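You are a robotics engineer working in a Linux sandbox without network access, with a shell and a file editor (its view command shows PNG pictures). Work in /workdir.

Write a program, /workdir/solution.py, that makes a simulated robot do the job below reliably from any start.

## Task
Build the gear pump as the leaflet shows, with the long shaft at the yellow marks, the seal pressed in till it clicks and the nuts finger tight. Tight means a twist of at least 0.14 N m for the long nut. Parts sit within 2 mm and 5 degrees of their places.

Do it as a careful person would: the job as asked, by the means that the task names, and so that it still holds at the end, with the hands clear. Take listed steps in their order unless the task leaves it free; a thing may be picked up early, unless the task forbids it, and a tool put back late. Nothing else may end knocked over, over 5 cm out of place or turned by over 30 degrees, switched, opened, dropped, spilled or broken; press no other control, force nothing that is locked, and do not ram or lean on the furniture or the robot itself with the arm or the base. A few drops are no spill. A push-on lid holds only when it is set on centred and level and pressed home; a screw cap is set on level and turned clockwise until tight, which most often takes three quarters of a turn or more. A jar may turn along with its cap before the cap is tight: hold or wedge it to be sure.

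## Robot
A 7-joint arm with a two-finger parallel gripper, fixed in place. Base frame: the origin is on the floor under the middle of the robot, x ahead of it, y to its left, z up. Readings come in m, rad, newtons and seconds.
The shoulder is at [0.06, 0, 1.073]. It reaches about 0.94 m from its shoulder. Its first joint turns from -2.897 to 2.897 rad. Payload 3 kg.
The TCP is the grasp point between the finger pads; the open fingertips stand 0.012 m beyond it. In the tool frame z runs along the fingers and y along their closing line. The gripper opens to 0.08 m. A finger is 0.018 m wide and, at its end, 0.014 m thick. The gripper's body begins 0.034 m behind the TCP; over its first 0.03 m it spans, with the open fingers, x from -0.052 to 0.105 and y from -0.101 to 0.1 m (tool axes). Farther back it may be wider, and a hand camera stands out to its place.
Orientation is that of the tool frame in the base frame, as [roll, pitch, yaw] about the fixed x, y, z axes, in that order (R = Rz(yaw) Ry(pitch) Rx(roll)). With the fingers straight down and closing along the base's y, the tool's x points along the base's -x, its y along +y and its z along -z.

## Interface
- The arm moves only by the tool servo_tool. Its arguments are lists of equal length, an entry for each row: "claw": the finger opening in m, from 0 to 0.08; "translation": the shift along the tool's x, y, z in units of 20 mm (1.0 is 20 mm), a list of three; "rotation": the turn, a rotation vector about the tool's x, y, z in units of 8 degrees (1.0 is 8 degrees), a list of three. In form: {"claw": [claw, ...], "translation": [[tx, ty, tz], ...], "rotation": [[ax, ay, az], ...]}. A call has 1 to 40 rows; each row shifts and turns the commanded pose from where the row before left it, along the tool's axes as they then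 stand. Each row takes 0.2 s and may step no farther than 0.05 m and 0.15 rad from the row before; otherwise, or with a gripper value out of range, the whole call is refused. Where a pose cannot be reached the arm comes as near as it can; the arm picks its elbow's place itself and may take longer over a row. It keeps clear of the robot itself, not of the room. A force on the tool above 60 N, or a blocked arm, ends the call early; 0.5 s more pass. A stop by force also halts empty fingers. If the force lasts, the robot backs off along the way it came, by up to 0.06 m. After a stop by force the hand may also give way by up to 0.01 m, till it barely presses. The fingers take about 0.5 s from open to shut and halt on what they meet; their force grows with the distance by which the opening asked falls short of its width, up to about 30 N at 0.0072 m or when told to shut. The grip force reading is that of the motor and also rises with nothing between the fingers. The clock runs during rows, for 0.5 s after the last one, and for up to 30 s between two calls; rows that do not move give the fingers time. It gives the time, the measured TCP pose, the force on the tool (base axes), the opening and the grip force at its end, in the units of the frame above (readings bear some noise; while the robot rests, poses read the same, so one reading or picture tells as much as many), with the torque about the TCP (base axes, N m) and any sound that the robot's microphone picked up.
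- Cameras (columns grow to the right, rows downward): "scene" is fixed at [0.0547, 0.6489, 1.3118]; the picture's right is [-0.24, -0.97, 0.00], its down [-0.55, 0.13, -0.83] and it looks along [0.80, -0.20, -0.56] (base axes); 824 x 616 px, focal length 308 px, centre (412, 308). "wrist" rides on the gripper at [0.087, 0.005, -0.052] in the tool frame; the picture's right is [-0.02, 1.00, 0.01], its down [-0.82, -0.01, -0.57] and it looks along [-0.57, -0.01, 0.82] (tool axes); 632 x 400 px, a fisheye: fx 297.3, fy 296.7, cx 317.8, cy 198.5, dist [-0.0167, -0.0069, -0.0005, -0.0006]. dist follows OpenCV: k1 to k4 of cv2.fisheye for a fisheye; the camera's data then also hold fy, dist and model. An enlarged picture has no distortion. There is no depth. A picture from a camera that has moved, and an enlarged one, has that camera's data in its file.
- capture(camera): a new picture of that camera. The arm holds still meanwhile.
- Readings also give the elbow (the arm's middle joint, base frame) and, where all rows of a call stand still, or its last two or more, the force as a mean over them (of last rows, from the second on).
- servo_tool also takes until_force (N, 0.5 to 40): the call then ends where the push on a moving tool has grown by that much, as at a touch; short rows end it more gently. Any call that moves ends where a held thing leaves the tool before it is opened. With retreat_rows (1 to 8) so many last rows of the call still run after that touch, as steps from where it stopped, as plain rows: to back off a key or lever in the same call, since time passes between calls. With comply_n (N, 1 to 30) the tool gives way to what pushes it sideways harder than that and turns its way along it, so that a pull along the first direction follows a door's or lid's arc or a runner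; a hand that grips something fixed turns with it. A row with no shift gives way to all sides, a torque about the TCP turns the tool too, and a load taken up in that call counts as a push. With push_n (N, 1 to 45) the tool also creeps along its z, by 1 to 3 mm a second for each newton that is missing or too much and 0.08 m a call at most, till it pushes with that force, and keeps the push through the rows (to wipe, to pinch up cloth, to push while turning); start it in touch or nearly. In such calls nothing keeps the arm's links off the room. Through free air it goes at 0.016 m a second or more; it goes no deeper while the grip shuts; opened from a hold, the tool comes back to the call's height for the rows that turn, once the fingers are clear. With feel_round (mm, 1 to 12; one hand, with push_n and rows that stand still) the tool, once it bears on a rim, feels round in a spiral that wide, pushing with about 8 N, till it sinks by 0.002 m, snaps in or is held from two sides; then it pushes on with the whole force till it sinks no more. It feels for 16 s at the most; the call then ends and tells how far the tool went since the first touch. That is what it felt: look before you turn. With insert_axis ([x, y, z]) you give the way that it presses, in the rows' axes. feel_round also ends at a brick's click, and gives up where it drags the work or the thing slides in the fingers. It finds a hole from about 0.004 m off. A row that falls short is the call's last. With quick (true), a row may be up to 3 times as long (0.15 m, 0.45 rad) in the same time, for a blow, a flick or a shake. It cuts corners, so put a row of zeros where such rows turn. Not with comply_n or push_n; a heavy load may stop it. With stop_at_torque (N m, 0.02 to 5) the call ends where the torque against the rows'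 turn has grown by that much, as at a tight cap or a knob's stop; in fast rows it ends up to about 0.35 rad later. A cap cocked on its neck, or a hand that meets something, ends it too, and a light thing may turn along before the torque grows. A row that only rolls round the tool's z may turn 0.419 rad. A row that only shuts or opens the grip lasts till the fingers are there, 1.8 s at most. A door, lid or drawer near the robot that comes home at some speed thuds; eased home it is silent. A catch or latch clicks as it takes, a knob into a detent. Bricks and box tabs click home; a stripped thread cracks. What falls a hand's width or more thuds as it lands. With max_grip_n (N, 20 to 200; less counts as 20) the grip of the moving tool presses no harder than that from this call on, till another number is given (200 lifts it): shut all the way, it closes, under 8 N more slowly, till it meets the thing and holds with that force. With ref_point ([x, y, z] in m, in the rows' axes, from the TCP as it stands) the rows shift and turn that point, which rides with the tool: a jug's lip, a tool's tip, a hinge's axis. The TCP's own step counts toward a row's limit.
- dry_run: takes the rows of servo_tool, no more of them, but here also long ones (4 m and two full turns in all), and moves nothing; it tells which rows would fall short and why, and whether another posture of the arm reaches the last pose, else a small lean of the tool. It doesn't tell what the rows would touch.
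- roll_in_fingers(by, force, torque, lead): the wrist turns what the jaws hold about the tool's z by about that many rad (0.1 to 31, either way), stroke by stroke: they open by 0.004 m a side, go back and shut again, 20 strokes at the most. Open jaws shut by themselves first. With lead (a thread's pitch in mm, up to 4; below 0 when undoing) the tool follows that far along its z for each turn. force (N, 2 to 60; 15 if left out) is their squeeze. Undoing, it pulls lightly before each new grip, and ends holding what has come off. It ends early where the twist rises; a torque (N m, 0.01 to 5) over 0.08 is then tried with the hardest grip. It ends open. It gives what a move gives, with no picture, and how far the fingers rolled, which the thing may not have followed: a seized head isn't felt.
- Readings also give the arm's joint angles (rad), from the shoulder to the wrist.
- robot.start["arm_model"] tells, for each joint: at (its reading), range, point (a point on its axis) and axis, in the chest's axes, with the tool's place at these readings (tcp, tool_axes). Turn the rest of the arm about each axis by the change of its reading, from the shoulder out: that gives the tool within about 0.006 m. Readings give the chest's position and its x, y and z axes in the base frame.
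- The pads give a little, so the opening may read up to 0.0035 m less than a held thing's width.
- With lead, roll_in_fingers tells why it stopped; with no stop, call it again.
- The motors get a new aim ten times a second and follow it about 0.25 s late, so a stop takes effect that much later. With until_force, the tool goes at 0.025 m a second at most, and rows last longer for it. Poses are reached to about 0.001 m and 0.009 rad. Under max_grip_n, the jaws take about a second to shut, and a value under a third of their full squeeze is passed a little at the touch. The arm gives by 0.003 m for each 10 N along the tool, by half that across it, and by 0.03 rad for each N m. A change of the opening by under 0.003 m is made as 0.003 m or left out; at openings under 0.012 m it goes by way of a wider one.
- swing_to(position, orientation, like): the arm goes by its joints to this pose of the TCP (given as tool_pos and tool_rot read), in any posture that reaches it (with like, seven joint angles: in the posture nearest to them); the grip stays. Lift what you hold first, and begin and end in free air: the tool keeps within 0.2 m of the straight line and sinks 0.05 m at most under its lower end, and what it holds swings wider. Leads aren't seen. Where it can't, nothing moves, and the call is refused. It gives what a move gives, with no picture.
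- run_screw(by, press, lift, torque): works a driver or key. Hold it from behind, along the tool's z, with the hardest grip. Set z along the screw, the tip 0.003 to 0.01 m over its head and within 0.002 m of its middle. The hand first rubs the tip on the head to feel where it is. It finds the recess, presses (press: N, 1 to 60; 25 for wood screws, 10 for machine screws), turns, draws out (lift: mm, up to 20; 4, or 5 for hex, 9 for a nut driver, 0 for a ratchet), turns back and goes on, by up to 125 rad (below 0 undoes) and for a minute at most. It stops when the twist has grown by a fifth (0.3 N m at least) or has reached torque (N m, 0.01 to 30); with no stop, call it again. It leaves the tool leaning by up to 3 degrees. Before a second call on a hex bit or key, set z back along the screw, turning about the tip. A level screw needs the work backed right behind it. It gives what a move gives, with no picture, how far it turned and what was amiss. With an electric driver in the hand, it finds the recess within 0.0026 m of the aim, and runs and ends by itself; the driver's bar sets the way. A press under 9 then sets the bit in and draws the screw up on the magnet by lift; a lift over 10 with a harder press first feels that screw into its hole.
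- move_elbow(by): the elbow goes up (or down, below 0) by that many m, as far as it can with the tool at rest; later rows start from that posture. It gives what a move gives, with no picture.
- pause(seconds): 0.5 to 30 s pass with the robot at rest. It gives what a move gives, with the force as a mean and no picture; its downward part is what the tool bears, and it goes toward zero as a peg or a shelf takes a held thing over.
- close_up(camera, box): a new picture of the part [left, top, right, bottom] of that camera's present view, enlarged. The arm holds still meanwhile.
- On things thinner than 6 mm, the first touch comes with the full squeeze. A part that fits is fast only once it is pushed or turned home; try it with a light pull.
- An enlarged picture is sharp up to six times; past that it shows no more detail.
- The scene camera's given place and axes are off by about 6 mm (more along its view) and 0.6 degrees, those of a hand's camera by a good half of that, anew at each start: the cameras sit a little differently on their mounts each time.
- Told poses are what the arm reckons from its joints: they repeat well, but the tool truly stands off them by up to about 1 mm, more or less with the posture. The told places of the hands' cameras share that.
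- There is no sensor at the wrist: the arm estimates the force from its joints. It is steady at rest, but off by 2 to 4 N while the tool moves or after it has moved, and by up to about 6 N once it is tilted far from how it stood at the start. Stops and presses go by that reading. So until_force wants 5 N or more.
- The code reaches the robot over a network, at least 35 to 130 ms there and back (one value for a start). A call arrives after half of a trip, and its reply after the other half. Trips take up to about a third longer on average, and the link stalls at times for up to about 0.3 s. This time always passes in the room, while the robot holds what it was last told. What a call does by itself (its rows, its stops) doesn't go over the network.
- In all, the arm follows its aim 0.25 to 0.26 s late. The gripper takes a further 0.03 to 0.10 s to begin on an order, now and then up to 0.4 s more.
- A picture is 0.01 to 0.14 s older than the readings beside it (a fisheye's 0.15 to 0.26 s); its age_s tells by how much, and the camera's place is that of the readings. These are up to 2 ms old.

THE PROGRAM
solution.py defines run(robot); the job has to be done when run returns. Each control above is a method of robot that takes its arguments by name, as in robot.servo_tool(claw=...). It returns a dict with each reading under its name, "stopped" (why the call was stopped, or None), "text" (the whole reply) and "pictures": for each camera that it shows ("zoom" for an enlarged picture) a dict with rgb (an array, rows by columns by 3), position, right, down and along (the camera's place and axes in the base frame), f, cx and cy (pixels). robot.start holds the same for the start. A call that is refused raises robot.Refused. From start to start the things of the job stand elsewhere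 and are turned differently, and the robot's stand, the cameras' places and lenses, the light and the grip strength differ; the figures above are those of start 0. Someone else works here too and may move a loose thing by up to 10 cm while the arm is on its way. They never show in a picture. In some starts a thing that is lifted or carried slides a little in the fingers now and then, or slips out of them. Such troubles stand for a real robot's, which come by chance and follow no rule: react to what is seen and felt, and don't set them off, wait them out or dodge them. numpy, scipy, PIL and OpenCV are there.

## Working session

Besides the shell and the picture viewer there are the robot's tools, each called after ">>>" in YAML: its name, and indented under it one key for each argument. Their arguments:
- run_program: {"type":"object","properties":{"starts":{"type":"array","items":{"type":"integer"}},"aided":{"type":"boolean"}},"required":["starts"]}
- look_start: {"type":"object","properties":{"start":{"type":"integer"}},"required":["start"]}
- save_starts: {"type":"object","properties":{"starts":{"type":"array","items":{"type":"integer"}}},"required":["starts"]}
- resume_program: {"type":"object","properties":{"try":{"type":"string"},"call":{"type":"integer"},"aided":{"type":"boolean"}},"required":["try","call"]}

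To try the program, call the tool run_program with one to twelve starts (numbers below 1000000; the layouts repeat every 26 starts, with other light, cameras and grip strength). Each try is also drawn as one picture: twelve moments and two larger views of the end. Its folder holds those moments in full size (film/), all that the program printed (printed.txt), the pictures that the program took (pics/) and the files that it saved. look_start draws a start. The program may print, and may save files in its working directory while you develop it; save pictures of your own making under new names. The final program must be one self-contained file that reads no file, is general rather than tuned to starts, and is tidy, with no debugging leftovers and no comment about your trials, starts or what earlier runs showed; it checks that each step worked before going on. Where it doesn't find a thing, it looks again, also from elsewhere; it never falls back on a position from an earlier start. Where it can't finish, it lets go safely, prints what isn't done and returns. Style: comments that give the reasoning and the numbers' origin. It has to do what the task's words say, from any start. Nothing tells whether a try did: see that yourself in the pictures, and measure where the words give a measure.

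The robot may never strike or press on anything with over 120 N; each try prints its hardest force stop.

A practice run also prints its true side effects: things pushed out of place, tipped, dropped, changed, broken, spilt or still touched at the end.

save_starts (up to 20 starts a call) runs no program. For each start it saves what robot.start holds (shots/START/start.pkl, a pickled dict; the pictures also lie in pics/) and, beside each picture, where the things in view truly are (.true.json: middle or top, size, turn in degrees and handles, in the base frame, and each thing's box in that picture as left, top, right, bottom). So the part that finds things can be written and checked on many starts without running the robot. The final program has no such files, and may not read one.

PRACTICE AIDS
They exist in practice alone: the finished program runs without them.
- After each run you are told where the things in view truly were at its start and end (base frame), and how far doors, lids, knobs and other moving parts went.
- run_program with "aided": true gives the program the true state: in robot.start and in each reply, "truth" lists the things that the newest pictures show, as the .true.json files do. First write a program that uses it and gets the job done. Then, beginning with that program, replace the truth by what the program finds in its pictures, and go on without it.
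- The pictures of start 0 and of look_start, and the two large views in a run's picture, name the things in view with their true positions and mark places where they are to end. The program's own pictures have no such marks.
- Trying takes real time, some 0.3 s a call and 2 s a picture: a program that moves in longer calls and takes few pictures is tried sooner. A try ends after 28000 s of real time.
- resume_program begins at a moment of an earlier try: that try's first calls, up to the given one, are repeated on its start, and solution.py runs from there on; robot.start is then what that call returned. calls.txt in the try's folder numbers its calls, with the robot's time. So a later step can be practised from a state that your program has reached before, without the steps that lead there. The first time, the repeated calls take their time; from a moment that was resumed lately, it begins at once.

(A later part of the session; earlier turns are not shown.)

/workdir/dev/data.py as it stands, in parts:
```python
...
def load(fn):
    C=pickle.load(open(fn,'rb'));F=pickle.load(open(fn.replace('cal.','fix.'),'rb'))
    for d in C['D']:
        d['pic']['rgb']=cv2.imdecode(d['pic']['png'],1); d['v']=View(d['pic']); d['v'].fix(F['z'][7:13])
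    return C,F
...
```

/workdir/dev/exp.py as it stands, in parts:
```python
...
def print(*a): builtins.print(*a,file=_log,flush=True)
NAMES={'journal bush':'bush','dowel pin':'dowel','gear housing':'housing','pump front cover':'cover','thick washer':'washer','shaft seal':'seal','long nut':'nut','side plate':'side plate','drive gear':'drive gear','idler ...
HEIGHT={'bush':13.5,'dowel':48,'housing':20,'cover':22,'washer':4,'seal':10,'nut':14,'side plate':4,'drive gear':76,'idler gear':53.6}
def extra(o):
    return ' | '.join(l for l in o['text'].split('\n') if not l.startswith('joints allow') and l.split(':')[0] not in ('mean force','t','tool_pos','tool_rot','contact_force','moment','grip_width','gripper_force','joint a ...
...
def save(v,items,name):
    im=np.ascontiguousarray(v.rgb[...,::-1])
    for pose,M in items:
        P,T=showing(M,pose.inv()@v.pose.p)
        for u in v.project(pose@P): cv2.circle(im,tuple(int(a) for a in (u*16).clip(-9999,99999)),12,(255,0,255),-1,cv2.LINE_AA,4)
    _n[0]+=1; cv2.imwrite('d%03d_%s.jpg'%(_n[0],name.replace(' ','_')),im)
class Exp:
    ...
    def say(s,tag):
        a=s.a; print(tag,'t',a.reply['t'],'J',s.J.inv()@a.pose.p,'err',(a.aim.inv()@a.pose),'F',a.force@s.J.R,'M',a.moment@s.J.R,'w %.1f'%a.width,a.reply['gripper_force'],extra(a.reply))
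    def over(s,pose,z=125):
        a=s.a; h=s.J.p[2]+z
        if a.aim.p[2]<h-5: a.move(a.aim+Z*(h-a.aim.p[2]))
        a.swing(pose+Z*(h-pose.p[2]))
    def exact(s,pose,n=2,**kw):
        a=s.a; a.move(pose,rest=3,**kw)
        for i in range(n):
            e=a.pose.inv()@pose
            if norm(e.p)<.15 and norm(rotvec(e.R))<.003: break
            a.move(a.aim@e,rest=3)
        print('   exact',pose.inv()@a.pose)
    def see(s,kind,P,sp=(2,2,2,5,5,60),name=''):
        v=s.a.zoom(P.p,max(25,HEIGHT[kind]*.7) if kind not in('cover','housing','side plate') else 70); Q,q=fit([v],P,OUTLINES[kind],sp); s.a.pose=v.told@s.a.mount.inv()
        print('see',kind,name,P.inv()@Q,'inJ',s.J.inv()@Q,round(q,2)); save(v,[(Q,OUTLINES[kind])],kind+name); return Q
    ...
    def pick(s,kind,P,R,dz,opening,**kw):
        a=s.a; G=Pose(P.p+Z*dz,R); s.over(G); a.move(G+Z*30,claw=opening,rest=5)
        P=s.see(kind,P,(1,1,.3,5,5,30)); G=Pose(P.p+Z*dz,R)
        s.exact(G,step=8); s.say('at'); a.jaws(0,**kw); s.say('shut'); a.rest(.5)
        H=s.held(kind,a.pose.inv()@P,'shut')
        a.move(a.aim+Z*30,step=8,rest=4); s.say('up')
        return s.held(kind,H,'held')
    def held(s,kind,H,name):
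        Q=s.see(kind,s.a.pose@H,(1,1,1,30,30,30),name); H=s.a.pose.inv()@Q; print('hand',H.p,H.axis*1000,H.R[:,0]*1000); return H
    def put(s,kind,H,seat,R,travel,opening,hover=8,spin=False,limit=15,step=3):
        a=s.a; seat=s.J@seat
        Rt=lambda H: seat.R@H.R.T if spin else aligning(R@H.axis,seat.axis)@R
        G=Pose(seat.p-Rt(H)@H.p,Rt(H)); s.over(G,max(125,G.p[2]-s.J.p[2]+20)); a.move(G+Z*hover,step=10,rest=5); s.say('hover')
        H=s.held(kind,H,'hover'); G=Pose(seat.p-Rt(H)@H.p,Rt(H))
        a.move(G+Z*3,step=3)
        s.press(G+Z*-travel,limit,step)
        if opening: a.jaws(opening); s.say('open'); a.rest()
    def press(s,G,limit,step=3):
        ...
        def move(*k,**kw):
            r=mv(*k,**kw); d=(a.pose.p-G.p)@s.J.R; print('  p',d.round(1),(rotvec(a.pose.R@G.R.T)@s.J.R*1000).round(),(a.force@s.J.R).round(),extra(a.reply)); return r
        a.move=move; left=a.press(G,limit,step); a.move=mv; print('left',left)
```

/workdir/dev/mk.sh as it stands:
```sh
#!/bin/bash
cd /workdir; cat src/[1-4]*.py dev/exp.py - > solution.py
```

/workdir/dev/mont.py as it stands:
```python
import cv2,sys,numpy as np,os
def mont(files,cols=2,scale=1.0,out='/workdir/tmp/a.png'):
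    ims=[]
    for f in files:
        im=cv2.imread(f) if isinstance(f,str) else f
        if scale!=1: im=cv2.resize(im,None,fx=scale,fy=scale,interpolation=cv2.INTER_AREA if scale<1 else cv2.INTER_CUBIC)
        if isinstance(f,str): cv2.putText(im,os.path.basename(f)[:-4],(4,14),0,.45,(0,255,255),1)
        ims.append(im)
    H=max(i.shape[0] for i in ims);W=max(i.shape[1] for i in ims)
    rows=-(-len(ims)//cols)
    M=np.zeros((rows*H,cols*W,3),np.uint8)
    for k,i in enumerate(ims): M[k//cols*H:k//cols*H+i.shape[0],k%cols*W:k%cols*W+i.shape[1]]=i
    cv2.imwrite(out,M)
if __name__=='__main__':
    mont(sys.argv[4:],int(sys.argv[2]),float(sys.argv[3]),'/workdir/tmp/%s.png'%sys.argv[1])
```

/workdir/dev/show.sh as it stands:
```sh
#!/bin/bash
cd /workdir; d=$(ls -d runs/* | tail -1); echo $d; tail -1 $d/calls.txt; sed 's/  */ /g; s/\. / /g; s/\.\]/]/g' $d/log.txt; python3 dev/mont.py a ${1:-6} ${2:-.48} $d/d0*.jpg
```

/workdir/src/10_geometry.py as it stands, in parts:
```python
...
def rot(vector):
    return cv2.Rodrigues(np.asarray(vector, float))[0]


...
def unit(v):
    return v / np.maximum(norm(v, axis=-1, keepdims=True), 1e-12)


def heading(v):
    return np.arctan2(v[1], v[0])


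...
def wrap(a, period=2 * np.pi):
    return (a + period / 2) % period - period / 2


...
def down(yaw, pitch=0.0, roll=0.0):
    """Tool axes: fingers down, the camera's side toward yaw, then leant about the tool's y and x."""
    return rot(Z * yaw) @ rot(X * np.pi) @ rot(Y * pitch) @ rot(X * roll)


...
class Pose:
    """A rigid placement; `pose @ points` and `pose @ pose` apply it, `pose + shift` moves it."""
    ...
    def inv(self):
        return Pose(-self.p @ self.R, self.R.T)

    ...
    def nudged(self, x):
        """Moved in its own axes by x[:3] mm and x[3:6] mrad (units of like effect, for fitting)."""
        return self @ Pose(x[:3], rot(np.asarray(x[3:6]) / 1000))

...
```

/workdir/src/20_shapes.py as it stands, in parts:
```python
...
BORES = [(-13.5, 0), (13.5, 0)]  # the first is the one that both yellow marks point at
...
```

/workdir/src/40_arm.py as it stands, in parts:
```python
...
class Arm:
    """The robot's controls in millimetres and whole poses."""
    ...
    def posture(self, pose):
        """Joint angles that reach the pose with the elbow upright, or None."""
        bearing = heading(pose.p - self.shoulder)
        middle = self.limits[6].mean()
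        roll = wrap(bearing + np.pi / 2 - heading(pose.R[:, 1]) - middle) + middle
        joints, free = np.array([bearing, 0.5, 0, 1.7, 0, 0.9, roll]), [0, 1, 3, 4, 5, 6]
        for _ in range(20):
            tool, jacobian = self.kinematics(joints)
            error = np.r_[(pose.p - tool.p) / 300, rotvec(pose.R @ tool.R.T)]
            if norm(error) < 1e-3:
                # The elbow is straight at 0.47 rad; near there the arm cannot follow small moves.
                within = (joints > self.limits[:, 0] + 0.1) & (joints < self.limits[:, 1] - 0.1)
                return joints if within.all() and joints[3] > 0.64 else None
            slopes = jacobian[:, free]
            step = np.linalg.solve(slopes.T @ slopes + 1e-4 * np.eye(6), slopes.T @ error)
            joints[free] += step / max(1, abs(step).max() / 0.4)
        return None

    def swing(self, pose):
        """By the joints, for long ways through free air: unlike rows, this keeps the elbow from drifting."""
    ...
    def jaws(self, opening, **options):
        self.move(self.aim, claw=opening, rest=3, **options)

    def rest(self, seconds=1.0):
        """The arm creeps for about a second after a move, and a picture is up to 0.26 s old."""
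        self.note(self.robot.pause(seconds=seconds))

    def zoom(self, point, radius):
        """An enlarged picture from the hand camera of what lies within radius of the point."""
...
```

View /workdir/tmp/a.png

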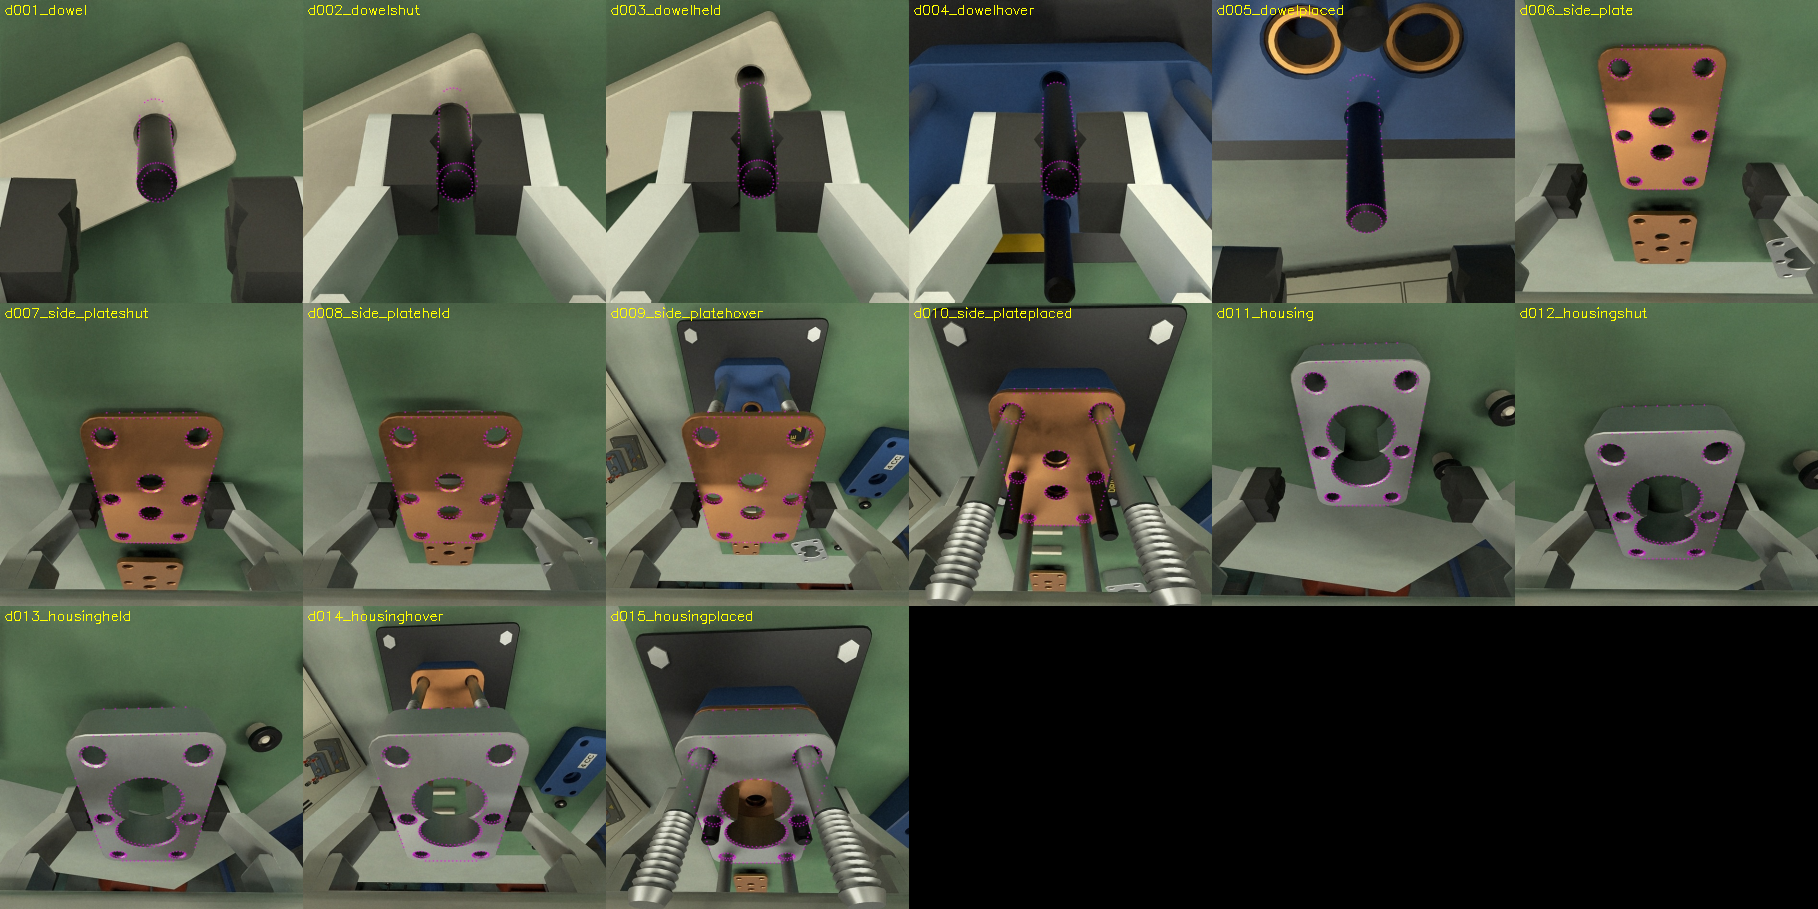

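```bash
cd /workdir && python3 - <<'E'
s=open('dev/exp.py').read()
s=s.replace("d=(a.pose.p-G.p)@s.J.R; print(","d=(a.pose.p-G.p)@s.J.R; (a.force[2]>2.5 or extra(a.reply)) and print(")
s=s.replace("s.exact(G,step=8); s.say('at'); a.jaws(0,**kw); s.say('shut'); a.rest(.5)","a.move(G,step=8,rest=2); a.jaws(0,**kw); s.say('shut')")
s=s.replace("H=s.held(kind,a.pose.inv()@P,'shut')","H=a.pose.inv()@P")
s=s.replace("; s.say('up')","").replace("; s.say('hover')","")
open('dev/exp.py','w').write(s)
E
dev/mk.sh <<'E'
def run(robot):
    e=Exp(robot); a=e.a; J=e.J; az=lambda P:heading(P.p-a.shoulder)
    for kind,b,ph,t in (('drive gear',BORES[0],0,.1),('idler gear',BORES[1],np.pi/10,.15)):
        P=e.T[kind][0]; h=HEIGHT[kind]
        H=e.pick(kind,P,down(az(P),t),h/2,26)
        R=down(e.yaw,t); y=heading((J.R.T@R@H.R)[:,0]); y-=wrap(y-ph,np.pi/5)
        e.put(kind,H,Pose((*b,7+h/2),rot(Z*y)),None,19.8 if h>60 else 16,20,spin=True)
        e.see(kind,J@Pose((*b,-13+h/2),rot(Z*y)),(.3,.3,3,10,10,40),'placed')
    P=e.T['side plate'][1]
    G=P@Pose((30,0,8),down(np.pi,.4,0)); G=Pose(G.p,rot(P.R[:,0]*.04)@G.R); print(a.posture(G))
    e.over(G+Z*0,90); a.move(G+Z*30,claw=76,rest=5); P=e.see('side plate',P,(1,1,.3,5,5,30))
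    a.move(G,step=8,rest=2); a.jaws(0); e.say('shut'); H=a.pose.inv()@P
    a.move(a.aim+Z*30,step=8,rest=4); H=e.held('side plate',H,'held')
    e.put('side plate',H,Pose((-175,11.7,-30),rot(Z*np.pi)),None,3,76,spin=True,limit=5)
    P=e.see('side plate',J@Pose((-175,11.7,-32)),(1,1,1,10,10,30),'staged')
    G=P@Pose((0,0,8),down(0)); G=Pose(G.p,rot(P.R[:,0]*.03)@G.R)
    H=e.pick('side plate',P,G.R,8,76)
    e.put('side plate',H,Pose((0,0,65.5)),None,37,68,spin=True,step=4)
    e.see('side plate',J@Pose((0,0,26)),(.3,.3,5,10,10,1),'placed')
    P=e.T['cover'][0]
    H=e.pick('cover',P,down(heading(P.R[:,0])),6,76)
    e.put('cover',H,Pose((0,0,74)),None,35.5,68,spin=True,step=4)
    e.see('cover',J@Pose((0,0,39)),(.3,.3,5,10,10,1),'placed')
    H=e.pick('seal',e.T['seal'][0],down(e.yaw),11,34)
    e.put('seal',H,Pose((-13.5,0,68)),down(e.yaw),16,32)
    e.see('seal',J@Pose((-13.5,0,52)),(.3,.3,5,10,10,1),'placed')
    a.move(a.aim+Z*40)
E
```

```text
(no output)
```

>>> resume_program:
  try: "016_start0"
  call: 298

```text
start 0: the program crashed; ended at 485 s after 69 calls; force stops 0; side effects: none; picture: runs/017_start0/film.png
truly, at the start (base frame, m): drive gear middle [0.784, 0.354, 0.79], turned -50.0 degrees; idler gear middle [0.821, 0.31, 0.779], turned -50.0 degrees; journal bush middle [0.694, 0.168, 0.757], turned -76.0 degrees; dowel pin middle [0.853, 0.239, 0.774], turned 159.0 degrees; side plate middle [0.572, 0.617, 0.76], turned -50.0 degrees; journal bush middle [0.642, 0.135, 0.757], turned -178.0 degrees; dowel pin middle [0.895, 0.221, 0.774], turned 91.0 degrees; side plate middle [0.483, 0.725, 0.76], turned -50.0 degrees; gear housing middle [0.374, 0.648, 0.76], turned -27.0 degrees; pump front cover middle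 [0.493, 0.434, 0.761], turned -61.0 degrees; thick washer middle [0.324, 0.611, 0.76], turned 121.0 degrees; thick washer middle [0.357, 0.572, 0.76], turned -68.0 degrees; thick washer middle [0.39, 0.533, 0.76], turned -56.0 degrees; thick washer middle [0.424, 0.493, 0.76], turned 108.0 degrees; shaft seal middle [0.782, 0.26, 0.755], turned 153.0 degrees; long nut middle [0.55, 0.26, 0.757], turned 144.0 degrees
truly, at the end (base frame, m): drive gear middle [0.666, 0.486, 0.817], turned -122.0 degrees; idler gear middle [0.683, 0.465, 0.805], turned -141.0 degrees; side plate middle [0.674, 0.475, 0.794], turned -50.0 degrees; side plate middle [0.483, 0.725, 0.76], turned -50.0 degrees; gear housing middle [0.674, 0.475, 0.806], turned -50.0 degrees; pump front cover middle [0.493, 0.434, 0.761], turned -61.0 degrees; thick washer middle [0.324, 0.611, 0.76], turned 121.0 degrees; thick washer middle [0.357, 0.572, 0.76], turned -68.0 degrees; thick washer middle [0.39, 0.533, 0.76], turned -56.0 degrees; thick washer middle [0.424, 0.493, 0.76], turned 108.0 degrees; shaft seal middle [0.782, 0.26, 0.755], turned 153.0 degrees; long nut middle [0.55, 0.26, 0.757], turned 144.0 degrees; pump rear cover middle [0.675, 0.475, 0.802], turned -50.0 degrees; gear pump board middle [0.607, 0.419, 0.755], turned -50.0 degrees
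Traceback (most recent call last):
  File "solution.py", line 588, in run
    e.put('side plate',H,Pose((-175,11.7,-30),rot(Z*np.pi)),None,3,76,spin=True,limit=5)
    ~~~~~^^^^^^^^^^^^^^^^^^^^^^^^^^^^^^^^^^^^^^^^^^^^^^^^^^^^^^^^^^^^^^^^^^^^^^^^^^^^^^^
  File "solution.py", line 565, in put
    G=Pose(seat.p-Rt(H)@H.p,Rt(H)); s.over(G,max(125,G.p[2]-s.J.p[2]+20)); a.move(G+Z*hover,step=10,rest=5)
                                    ~~~~~~^^^^^^^^^^^^^^^^^^^^^^^^^^^^^^^
  File "solution.py", line 540, in over
    a.swing(pose+Z*(h-pose.p[2]))
    ~~~~~~~^^^^^^^^^^^^^^^^^^^^^^
  File "solution.py", line 441, in swing
    raise Trouble("a pose is out of reach")
<run_path>.Trouble: a pose is out of reach
```

```bash
cd /workdir && dev/show.sh 8 .38
```

```text
runs/017_start0
367 484.6 s servo_tool
see drive gear [ 0.17 0.84 0.29 10.5 -3.03 -8.63] inJ [162.86 7.7 -2.18 9.14 -1.78 -1.26] 0.65
shut t 403.6 J [162.79 7.13 36.23] err [-0.59 0.04 -0.47 0.82 2 -2.27] F [-0.41 -0.96 0.2 ] M [ 0.04 -0.14 -0.01] w 11.3 30.1 
see drive gear held [-0 -0.02 0.54 -0.15 8.24 -2.03] inJ [162.73 8.36 27.66 9.23 7.44 -3.15] 0.52
hand [-3.39 -0.13 37.47] [ 94.5 8.19 -995.49] [226.23 973.63 29.49]
see drive gear hover [-0.1 0.6 -0.22 3.06 -2.55 3.41] inJ [ -13.13 0.51 52.81 -0.03 -2.28 -1255.94] 0.58
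hand [-3.36 -0.05 37.45] [ 95.32 5.27 -995.43] [228.98 973.05 27.08]
 p [ 0.3 -0.2 0.5] [-2 1 1] [-1 -2 4] 
 p [ 0.2 -0.4 0.5] [0 1 1] [-0 -1 5] 
 p [ 0.2 -0.4 0.5] [0 1 1] [ 0 -1 7] 
 p [ 0.2 -0.4 0.5] [2 1 1] [-1 1 8] 
 p [ 0.2 -0.4 0.5] [2 1 1] [-1 0 9] 
 p [ 0.2 -0.4 0.5] [2 1 1] [-1 -0 11] 
 p [ 0.1 -0.3 0.5] [-1 1 0] [-1 -1 11] 
 p [ 0.2 -0.4 0.5] [0 1 0] [ 0 -1 12] 
 p [ 0.2 -0.4 0.5] [0 1 0] [ 0 0 13] 
 p [ 0.2 -0.4 0.5] [-1 1 0] [ 0 -0 15] 
left 0.4588069118731255
open t 434.6 J [-13.6 -0.34 63.16] err [ 0.11 0.46 0.11 -0.55 -1.79 -0.12] F [-1.42 -0.77 1.9 ] M [ 0.03 -0.07 0.01] w 20.4 0.0 
see drive gear placed [ 0.44 0.38 0.21 10.46 -1.2 -4.86] inJ [ -13 -0.31 25.21 8.3 -7.62 -1261.49] 0.68
see idler gear [ 0.56 0.05 -0.15 2.19 -0.46 -7.43] inJ [220.73 7.38 -13.69 0.83 0.76 -0.05] 0.61
shut t 446.4 J [220.5 7.26 13.06] err [-0.24 -0.21 0.01 0.22 0 -4.16] F [-1.72 -1.3 0.7 ] M [ 0.12 -0.22 -0.1 ] w 11.3 30.4 
see idler gear held [ -0.43 -0.09 -0.35 2.4 8.81 -10.39] inJ [221.02 7.68 15.46 3.22 9.58 -10.43] 0.38
hand [-4.22 -0.1 26.27] [ 150.33 9.09 -988.59] [281.24 958.25 51.58]
see idler gear hover [ 0.17 0.03 -0.26 -1.84 -11.37 16.84] inJ [ 13.62 -0.04 41.65 -10.23 -7.82 -1549.2 ] 0.37
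hand [-4.27 0.3 26.27] [ 151.35 -5.1 -988.47] [299.29 953.29 40.91]
left -0.8953513549205354
open t 467.5 J [14.12 1.34 43.82] err [-0.13 -1.33 0.59 4.18 -4.71 -2.83] F [-0.25 3.31 -1.2 ] M [ 0.02 -0.23 0.01] w 19.3 0.0 
see idler gear placed [ 0.36 0.1 -0.59 1.7 -0.82 -5.56] inJ [ 13.6 -0.36 13.21 0.69 -1.98 -1576.35] 0.54
None
see side plate [ 0.56 0.2 0.3 0.28 -1.32 -7.25] inJ [-314.5 11.4 -31.6 -1.08 -0.1 0.13] 0.69
shut t 480.5 J [-284.63 9.72 -1.63] err [ 8.34 -0.85 -20.74 -2.1 0.34 -0.14] F [-0.62 -1.69 2.1 ] M [ 0.13 -0.15 -0.04] w 0.0 23.9 
see side plate held [ 0.7 0.63 -1.62 11.46 -5.28 28.97] inJ [-313.54 11.87 -2.92 10.38 -5.37 29.11] 0.05
hand [14.65 1.5 40.68] [ 394.89 29.91 -918.24] [-918.69 22.22 -394.36]
```

View /workdir/tmp/a.png

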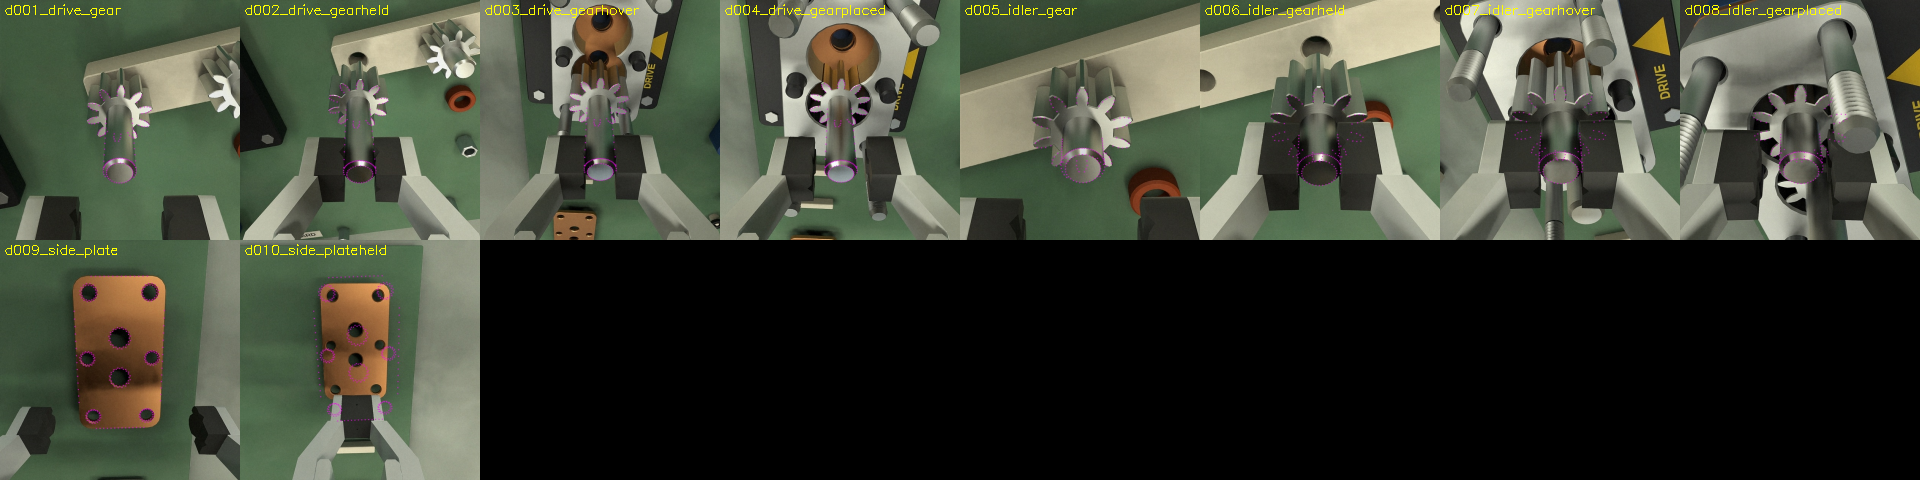

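```bash
cd /workdir && cat > tmp/m.py <<'E'
import sys; sys.path.insert(0,'dev')
from lib import *
C=pickle.load(open('runs/010_start0/cal.pkl','rb')); a=Arm(None,C['start']); J=Pose().nudged(C['J'])
P=J@Pose((-314.5,11.4,-32))
W=a.tool_at_home.inv()@a.pivots[6]; print(W)
def dist(G):
    c=G@(0,0,-207); d=c-a.shoulder; r=unit(d-G.axis*(d@G.axis)); return norm(d-88*r)
for off in (0,30):
  for roll in (0,.05,.1):
    print(off,roll,[ (p,round(dist(G)),None if a.posture(G) is None else round(float(a.posture(G)[3]),2)) for p in (0,.2,.4,.5,.6,.7,.8) for G in [P@Pose((off,0,8),rot(X*roll)@down(np.pi,p,0))]])
G=J@Pose((-174.4,10.1,-24.6),down(0)); print(dist(G),a.posture(G))
E
python3 tmp/m.py; grep -n "" runs/017_start0/calls.txt | tail -14
```

```text
[  -0.01    0.02 -100.  ]
0 0 [(0, 758, None), (0.2, 746, None), (0.4, 738, None), (0.5, 735, None), (0.6, 733, None), (0.7, 732, None), (0.8, 732, None)]
0 0.05 [(0, 749, None), (0.2, 737, None), (0.4, 730, None), (0.5, 727, None), (0.6, 726, None), (0.7, 725, None), (0.8, 726, None)]
0 0.1 [(0, 740, None), (0.2, 729, None), (0.4, 722, None), (0.5, 720, None), (0.6, 719, None), (0.7, 719, None), (0.8, 720, None)]
30 0 [(0, 748, None), (0.2, 737, None), (0.4, 730, None), (0.5, 728, None), (0.6, 727, None), (0.7, 726, None), (0.8, 727, None)]
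30 0.05 [(0, 739, None), (0.2, 729, None), (0.4, 722, None), (0.5, 720, None), (0.6, 719, None), (0.7, 720, None), (0.8, 721, None)]
30 0.1 [(0, 730, None), (0.2, 720, None), (0.4, 715, 0.68), (0.5, 713, 0.7), (0.6, 713, 0.7), (0.7, 713, 0.68), (0.8, 715, None)]
719.3876711693415 None
354:354 465.0 s servo_tool
355:355 466.0 s servo_tool
356:356 467.5 s servo_tool
357:357 469.1 s pause
358:358 469.1 s close_up
359:359 470.4 s servo_tool
360:360 475.0 s swing_to
361:361 477.7 s servo_tool
362:362 477.7 s close_up
363:363 478.7 s servo_tool
364:364 480.5 s servo_tool
365:365 482.6 s servo_tool
366:366 482.7 s close_up
367:367 484.6 s servo_tool
```

```bash
cd /workdir && sed -i 's/joints\[3\] > 0.64/joints[3] > 0.62/' src/40_arm.py; dev/mk.sh <<'E'
def run(robot):
    e=Exp(robot); a=e.a; J=e.J; az=lambda P:heading(P.p-a.shoulder)
    P=e.T['side plate'][1]; g=Pose((30,0,11),rot(X*.1)@down(np.pi,.45,0))
    G=P@g; print(a.posture(G))
    e.over(G+Z*0,90); a.move(G+Z*30,claw=70,rest=5); P=e.see('side plate',P,(1,1,.3,5,5,30)); G=P@g
    a.move(G,step=8,rest=2); e.say('at'); a.jaws(0); e.say('shut'); H=a.pose.inv()@P
    a.move(a.aim+Z*30,step=8,rest=4); H=e.held('side plate',H,'held')
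    S=Pose((80,-130,-38),rot(Z*-1.2))
    e.put('side plate',H,S,None,3,76,spin=True,limit=5,hover=15)
    P=e.see('side plate',J@S+Z*-2,(2,2,1,10,10,30),'staged')
    H=e.pick('side plate',P,down(heading(P.R[:,0])),10.5,76)
    e.put('side plate',H,Pose((0,0,65.5)),None,37,68,spin=True,step=4)
    e.see('side plate',J@Pose((0,0,26)),(.3,.3,5,10,10,1),'placed')
    P=e.T['cover'][0]
    H=e.pick('cover',P,down(heading(P.R[:,0])),6,76)
    e.put('cover',H,Pose((0,0,74)),None,35.5,68,spin=True,step=4)
    e.see('cover',J@Pose((0,0,39)),(.3,.3,5,10,10,1),'placed')
    H=e.pick('seal',e.T['seal'][0],down(e.yaw-np.pi/2),11,34)
    e.put('seal',H,Pose((-13.5,0,68)),down(e.yaw),16,32)
    e.see('seal',J@Pose((-13.5,0,52)),(.3,.3,5,10,10,1),'placed')
    a.move(a.aim+Z*40)
    R=down(e.yaw+np.pi/2,.6); a.swing(Pose(J@(-240,0,-40)-R@(a.mount@(0,-80,250)),R)); a.rest()
    save(a.zoom(J@(-175,12,-40),70),[],'ped')
E
```

```text
(no output)
```

>>> resume_program:
  try: "017_start0"
  call: 359

```text
start 0: the program crashed; ended at 486 s after 9 calls; force stops 0; side effects: gp wear1 is still touched; picture: runs/018_start0/film.png
truly, at the start (base frame, m): drive gear middle [0.784, 0.354, 0.79], turned -50.0 degrees; idler gear middle [0.821, 0.31, 0.779], turned -50.0 degrees; journal bush middle [0.694, 0.168, 0.757], turned -76.0 degrees; dowel pin middle [0.853, 0.239, 0.774], turned 159.0 degrees; side plate middle [0.572, 0.617, 0.76], turned -50.0 degrees; journal bush middle [0.642, 0.135, 0.757], turned -178.0 degrees; dowel pin middle [0.895, 0.221, 0.774], turned 91.0 degrees; side plate middle [0.483, 0.725, 0.76], turned -50.0 degrees; gear housing middle [0.374, 0.648, 0.76], turned -27.0 degrees; pump front cover middle [0.493, 0.434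, 0.761], turned -61.0 degrees; thick washer middle [0.324, 0.611, 0.76], turned 121.0 degrees; thick washer middle [0.357, 0.572, 0.76], turned -68.0 degrees; thick washer middle [0.39, 0.533, 0.76], turned -56.0 degrees; thick washer middle [0.424, 0.493, 0.76], turned 108.0 degrees; shaft seal middle [0.782, 0.26, 0.755], turned 153.0 degrees; long nut middle [0.55, 0.26, 0.757], turned 144.0 degrees
truly, at the end (base frame, m): drive gear middle [0.666, 0.486, 0.817], turned -122.0 degrees; idler gear middle [0.683, 0.465, 0.805], turned -141.0 degrees; side plate middle [0.674, 0.475, 0.794], turned -50.0 degrees; side plate middle [0.483, 0.726, 0.904], turned -50.0 degrees; gear housing middle [0.674, 0.475, 0.806], turned -50.0 degrees; pump front cover middle [0.493, 0.434, 0.761], turned -61.0 degrees; thick washer middle [0.324, 0.611, 0.76], turned 121.0 degrees; thick washer middle [0.357, 0.572, 0.76], turned -68.0 degrees; thick washer middle [0.39, 0.533, 0.76], turned -56.0 degrees; thick washer middle [0.424, 0.493, 0.76], turned 108.0 degrees; shaft seal middle [0.782, 0.26, 0.755], turned 153.0 degrees; long nut middle [0.55, 0.26, 0.757], turned 144.0 degrees; pump rear cover middle [0.675, 0.475, 0.802], turned -50.0 degrees; gear pump board middle [0.607, 0.419, 0.755], turned -50.0 degrees; leaflet middle [0.918, 0.57, 0.867], turned -41.0 degrees
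Traceback (most recent call last):
  File "solution.py", line 583, in run
    e.put('side plate',H,S,None,3,76,spin=True,limit=5,hover=15)
    ~~~~~^^^^^^^^^^^^^^^^^^^^^^^^^^^^^^^^^^^^^^^^^^^^^^^^^^^^^^^
  File "solution.py", line 565, in put
    G=Pose(seat.p-Rt(H)@H.p,Rt(H)); s.over(G,max(125,G.p[2]-s.J.p[2]+20)); a.move(G+Z*hover,step=10,rest=5)
                                    ~~~~~~^^^^^^^^^^^^^^^^^^^^^^^^^^^^^^^
  File "solution.py", line 540, in over
    a.swing(pose+Z*(h-pose.p[2]))
    ~~~~~~~^^^^^^^^^^^^^^^^^^^^^^
  File "solution.py", line 441, in swing
    raise Trouble("a pose is out of reach")
<run_path>.Trouble: a pose is out of reach
```

```bash
cd /workdir && dev/show.sh 6 .48
```

```text
runs/018_start0
368 485.9 s servo_tool
[0.94 1.37 0 0.69 0.52 0.94 1.51]
see side plate [ 0.41 0.27 0.23 0.64 -0.86 -7.13] inJ [-314.65 11.46 -31.67 -0.72 0.36 0.25] 0.73
at t 480.3 J [-284.98 11.65 -20.53] err [ 0.35 0.18 0.03 -3.37 -2.02 2.75] F [-0.86 -1.36 1.1 ] M [ 0.07 -0.21 -0.01] w 70.3 0.0 
shut t 481.9 J [-284.91 11.72 -20.63] err [ 0.25 0.25 0.09 -1.37 -0.03 2.97] F [-0.77 -1.56 1.1 ] M [ 0.07 -0.19 0.01] w 57.5 29.8 
see side plate held [-0.15 1.06 -0.17 -1.28 -0.57 11.91] inJ [-314.54 12.66 -2.2 -1.92 -2.21 12.16] 0.68
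hand [22.08 -0.18 22.94] [ 433.34 101.67 -895.48] [-900.73 15.59 -434.11]
```

View /workdir/tmp/a.png

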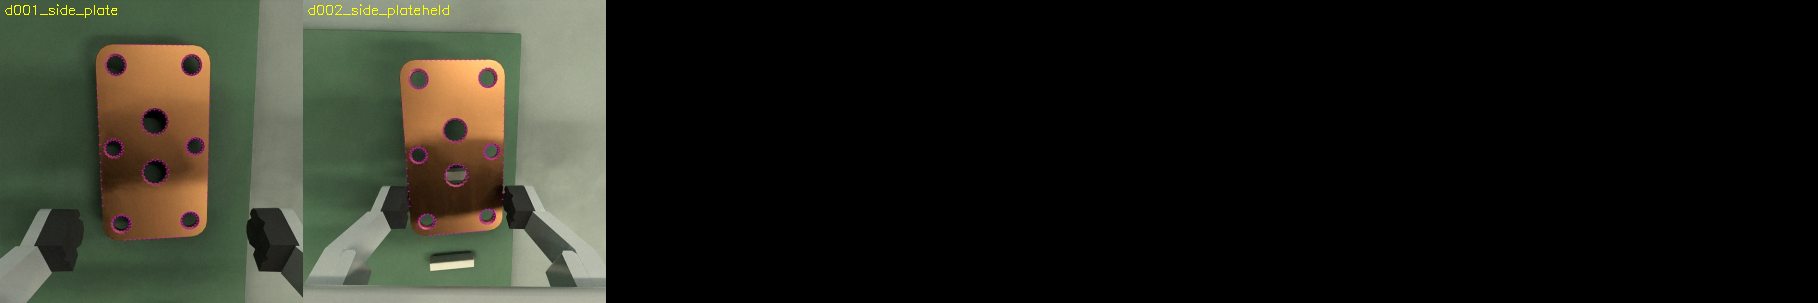

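```bash
cd /workdir && sed -i 's/S=Pose((80,-130,-38),rot(Z\*-1.2))/S=Pose((-172,3,-29.5))/; s/down(heading(P.R\[:,0\])),10.5,76)/down(heading(P.R[:,0])),8,76)/' solution.py
```

```text
(no output)
```

>>> resume_program:
  try: "017_start0"
  call: 359

```text
start 0: the program ran to its end; ended at 617 s after 107 calls; force stops 0; side effects: none; picture: runs/019_start0/film.png
truly, at the start (base frame, m): drive gear middle [0.784, 0.354, 0.79], turned -50.0 degrees; idler gear middle [0.821, 0.31, 0.779], turned -50.0 degrees; journal bush middle [0.694, 0.168, 0.757], turned -76.0 degrees; dowel pin middle [0.853, 0.239, 0.774], turned 159.0 degrees; side plate middle [0.572, 0.617, 0.76], turned -50.0 degrees; journal bush middle [0.642, 0.135, 0.757], turned -178.0 degrees; dowel pin middle [0.895, 0.221, 0.774], turned 91.0 degrees; side plate middle [0.483, 0.725, 0.76], turned -50.0 degrees; gear housing middle [0.374, 0.648, 0.76], turned -27.0 degrees; pump front cover middle [0.493, 0.434, 0.761], turned -61.0 degrees; thick washer middle [0.324, 0.611, 0.76], turned 121.0 degrees; thick washer middle [0.357, 0.572, 0.76], turned -68.0 degrees; thick washer middle [0.39, 0.533, 0.76], turned -56.0 degrees; thick washer middle [0.424, 0.493, 0.76], turned 108.0 degrees; shaft seal middle [0.782, 0.26, 0.755], turned 153.0 degrees; long nut middle [0.55, 0.26, 0.757], turned 144.0 degrees
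truly, at the end (base frame, m): drive gear middle [0.666, 0.485, 0.817], turned -122.0 degrees; side plate middle [0.674, 0.475, 0.794], turned -50.0 degrees; side plate middle [0.674, 0.475, 0.818], turned -50.0 degrees; gear housing middle [0.674, 0.475, 0.806], turned -50.0 degrees; pump front cover middle [0.675, 0.475, 0.831], turned -50.0 degrees; thick washer middle [0.324, 0.611, 0.76], turned 121.0 degrees; thick washer middle [0.357, 0.572, 0.76], turned -68.0 degrees; thick washer middle [0.39, 0.533, 0.76], turned -56.0 degrees; thick washer middle [0.424, 0.493, 0.76], turned 108.0 degrees; shaft seal middle [0.666, 0.485, 0.84], turned -118.0 degrees; long nut middle [0.55, 0.26, 0.757], turned 144.0 degrees; long nut middle [0.658, 0.18, 0.757], turned -46.0 degrees; long nut middle [0.742, 0.223, 0.757], turned 79.0 degrees; gear pump board middle [0.607, 0.419, 0.755], turned -50.0 degrees; pump rear cover middle [0.675, 0.475, 0.802], turned -50.0 degrees
```

```bash
cd /workdir && dev/show.sh 6 .48
```

```text
runs/019_start0
466 617.2 s close_up
[0.94 1.37 0 0.69 0.52 0.94 1.51]
see side plate [ 0.52 0.11 0.24 0.74 -1.14 -7.18] inJ [-314.54 11.31 -31.66 -0.62 0.08 0.2 ] 0.74
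at t 480.3 J [-285.21 11.06 -20.53] err [ 0.66 -0.25 0.15 0.45 3.63 -0.26] F [-1.04 -0.95 1.4 ] M [ 0.02 -0.21 0.08] w 70.3 0.0 
shut t 481.9 J [-285.14 11.13 -20.63] err [ 0.56 -0.18 0.22 2.45 4.63 -0.15] F [-0.63 -1.55 1.8 ] M [ 0.03 -0.12 0.11] w 57.3 30.1 
see side plate held [-0.25 0.69 -0.1 -0.15 -0.09 7.52] inJ [-314.27 12.44 -1.92 -0.68 -2.01 7.73] 0.67
hand [21.85 0.02 22.97] [ 436.69 98.78 -894.17] [-898.87 7.49 -438.15]
see side plate hover [ 0.23 -0.34 0.05 -1.24 0.55 0.22] inJ [-172.21 2.76 -15.46 -3.81 -0.19 0.62] 0.69
hand [21.83 0.04 22.98] [ 436.93 99.12 -894.02] [-898.75 7.5 -438.41]
 p [0.3 0.6 0.9] [-0 -1 1] [-1 -1 4] 
 p [ 0.4 -0.7 0.7] [-1 -1 -0] [ 0 -1 6] 
 p [-0.2 -0.6 0.7] [-2 -1 2] [ 0 -2 5] 
 p [-0.1 -0.7 0.7] [-2 -1 2] [-1 -2 5] 
 p [ 0.1 -0.7 0.7] [-2 -1 2] [-1 -2 5] 
left 0.7063605091996124
open t 503.7 J [-142.61 1.65 -20.99] err [ 0.18 -0.01 0.31 1.83 -1.01 0.84] F [-0.19 -1.01 1.9 ] M [ 0.04 -0.12 0.04] w 76.4 0.1 
see side plate staged [-0.3 0.21 -0.31 -0.58 0.45 0.36] inJ [-172.3 3.2 -31.81 -0.58 0.45 0.36] 0.71
see side plate [ 0.11 0.01 -0.28 0 -0.97 -0.06] inJ [-172.19 3.22 -32.08 -0.58 -0.52 0.3 ] 0.72
shut t 518.1 J [-172.48 3.5 -23.66] err [-0.3 -0.27 -0.43 -0.59 -4 0.32] F [-1.15 -0.61 0.9 ] M [ 0.17 -0.17 0.01] w 57.8 30.2 
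see side plate held [ 0.32 0.53 0.17 0.26 0.54 -0.11] inJ [-171.72 3.3 -2.61 -0.33 0.02 0.19] 0.6
hand [0.1 0.14 8.04] [ -1.01 0.11 -1000 ] [1000 -0.75 -1.01]
see side plate hover [-0.02 0.19 -0.23 1.5 -3.17 -0.48] inJ [ 0.27 0.24 73.27 -0.16 0.03 0.32] 0.59
hand [0.1 0.15 8.05] [ -0.96 0.39 -1000 ] [1000 -0.77 -0.96]
 p [ 0.1 0.1 35 ] [-1 5 1] [-2 -3 3] 
 p [-0.1 0.4 6.5] [-4 -2 2] [-0 -5 3] 
left -0.20770760301331848
open t 540.8 J [ 0.1 0.07 36.34] err [0.23 0.03 0.21 2.62 1.74 0.18] F [-0.77 -1.56 1.4 ] M [ 0.04 -0.08 -0.02] w 67.6 0.0 
see side plate placed [-0.05 -0.43 -0.48 -0.27 0.13 -0.68] inJ [-0.05 -0.43 25.52 -0.27 0.13 -0.68] 0.39
see cover [ 0.55 0.08 -0.2 0.93 -3.21 -4.31] inJ [ -83.84 -166.52 -31.13 -0.84 -2.21 -188.92] 0.65
shut t 552.6 J [ -84.2 -167.04 -24.83] err [-0.26 0.59 -0.3 -0.41 -0 1.35] F [-1.63 -1.5 2.7 ] M [ 0.01 -0.35 -0.01] w 58.0 30.4 
see cover held [ 0.07 -0.32 -0.01 -0 3.33 0.89] inJ [ -83.37 -166.62 -1.13 -0.71 -0.88 -188.03] 0.6
hand [0.01 0.17 5.94] [ 2.3 -0.13 -1000 ] [1000 2.02 2.3 ]
see cover hover [ 0.48 0.14 -0.47 1.48 -3.49 0.77] inJ [ 0.26 0.44 81.73 1.58 -1.98 -1.2 ] 0.64
hand [0.03 0.16 5.96] [ 2.06 0.19 -1000 ] [1000 1.88 2.06]
 p [ 0 -0.3 0.4] [-2 1 -2] [-2 -2 5] 
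left 0.38162253598545703
open t 577.9 J [ 0.24 0.24 44.64] err [ 0.32 -0.12 0.2 -1.59 -1.28 1.83] F [-1.91 -1.53 1.8 ] M [ 0.09 -0.23 0.01] w 67.8 0.2 
see cover placed [ 0.17 -0.02 -0.32 2.73 -3.39 -0.09] inJ [ 0.17 -0.02 38.68 2.73 -3.39 -0.09] 0.42
see seal [-0.29 0.25 0.14 -0.12 1.68 1.98] inJ [ 234.19 -54.73 -37.33 0.21 -0.88 -2730.81] 0.59
shut t 590.0 J [234.14 -54.71 -26.57] err [ 0 0.07 0.24 -3.59 -2 1.15] F [-0.58 -0.55 1.8 ] M [ 0.04 -0.1 0.06] w 19.9 29.6 
see seal held [ 0.07 0.08 0.26 -1.14 -1.39 9.32] inJ [ 234.53 -54.54 -6.77 -2.02 0.29 -2721.49] 0.38
hand [ 0.06 0.08 10.27] [ 0.39 0.8 -1000 ] [408.52 912.75 0.89]
see seal hover [-0.24 0.38 -0.27 2.53 -0.54 9.49] inJ [ -13.27 0.47 75.91 -0.1 1.28 -1143.44] 0.46
hand [-0.02 0.05 10.37] [ 0.7 0.95 -1000 ] [417.68 908.59 1.15]
 p [ 0.1 -0 -0.6] [ 0 4 -3] [-0 -1 3] 
left -0.6148302527129772
open t 610.1 J [-13.43 0.03 62.96] err [ 0.08 0.01 -0.59 4.17 1.09 2.95] F [-0.58 -0.55 1.7 ] M [-0.03 -0.11 -0.01] w 31.9 0.0 
see seal placed [ 0.32 0.15 -4.16 -0.79 4.74 0 ] inJ [-13.18 0.15 47.84 -0.79 4.74 0 ] 0.3
```

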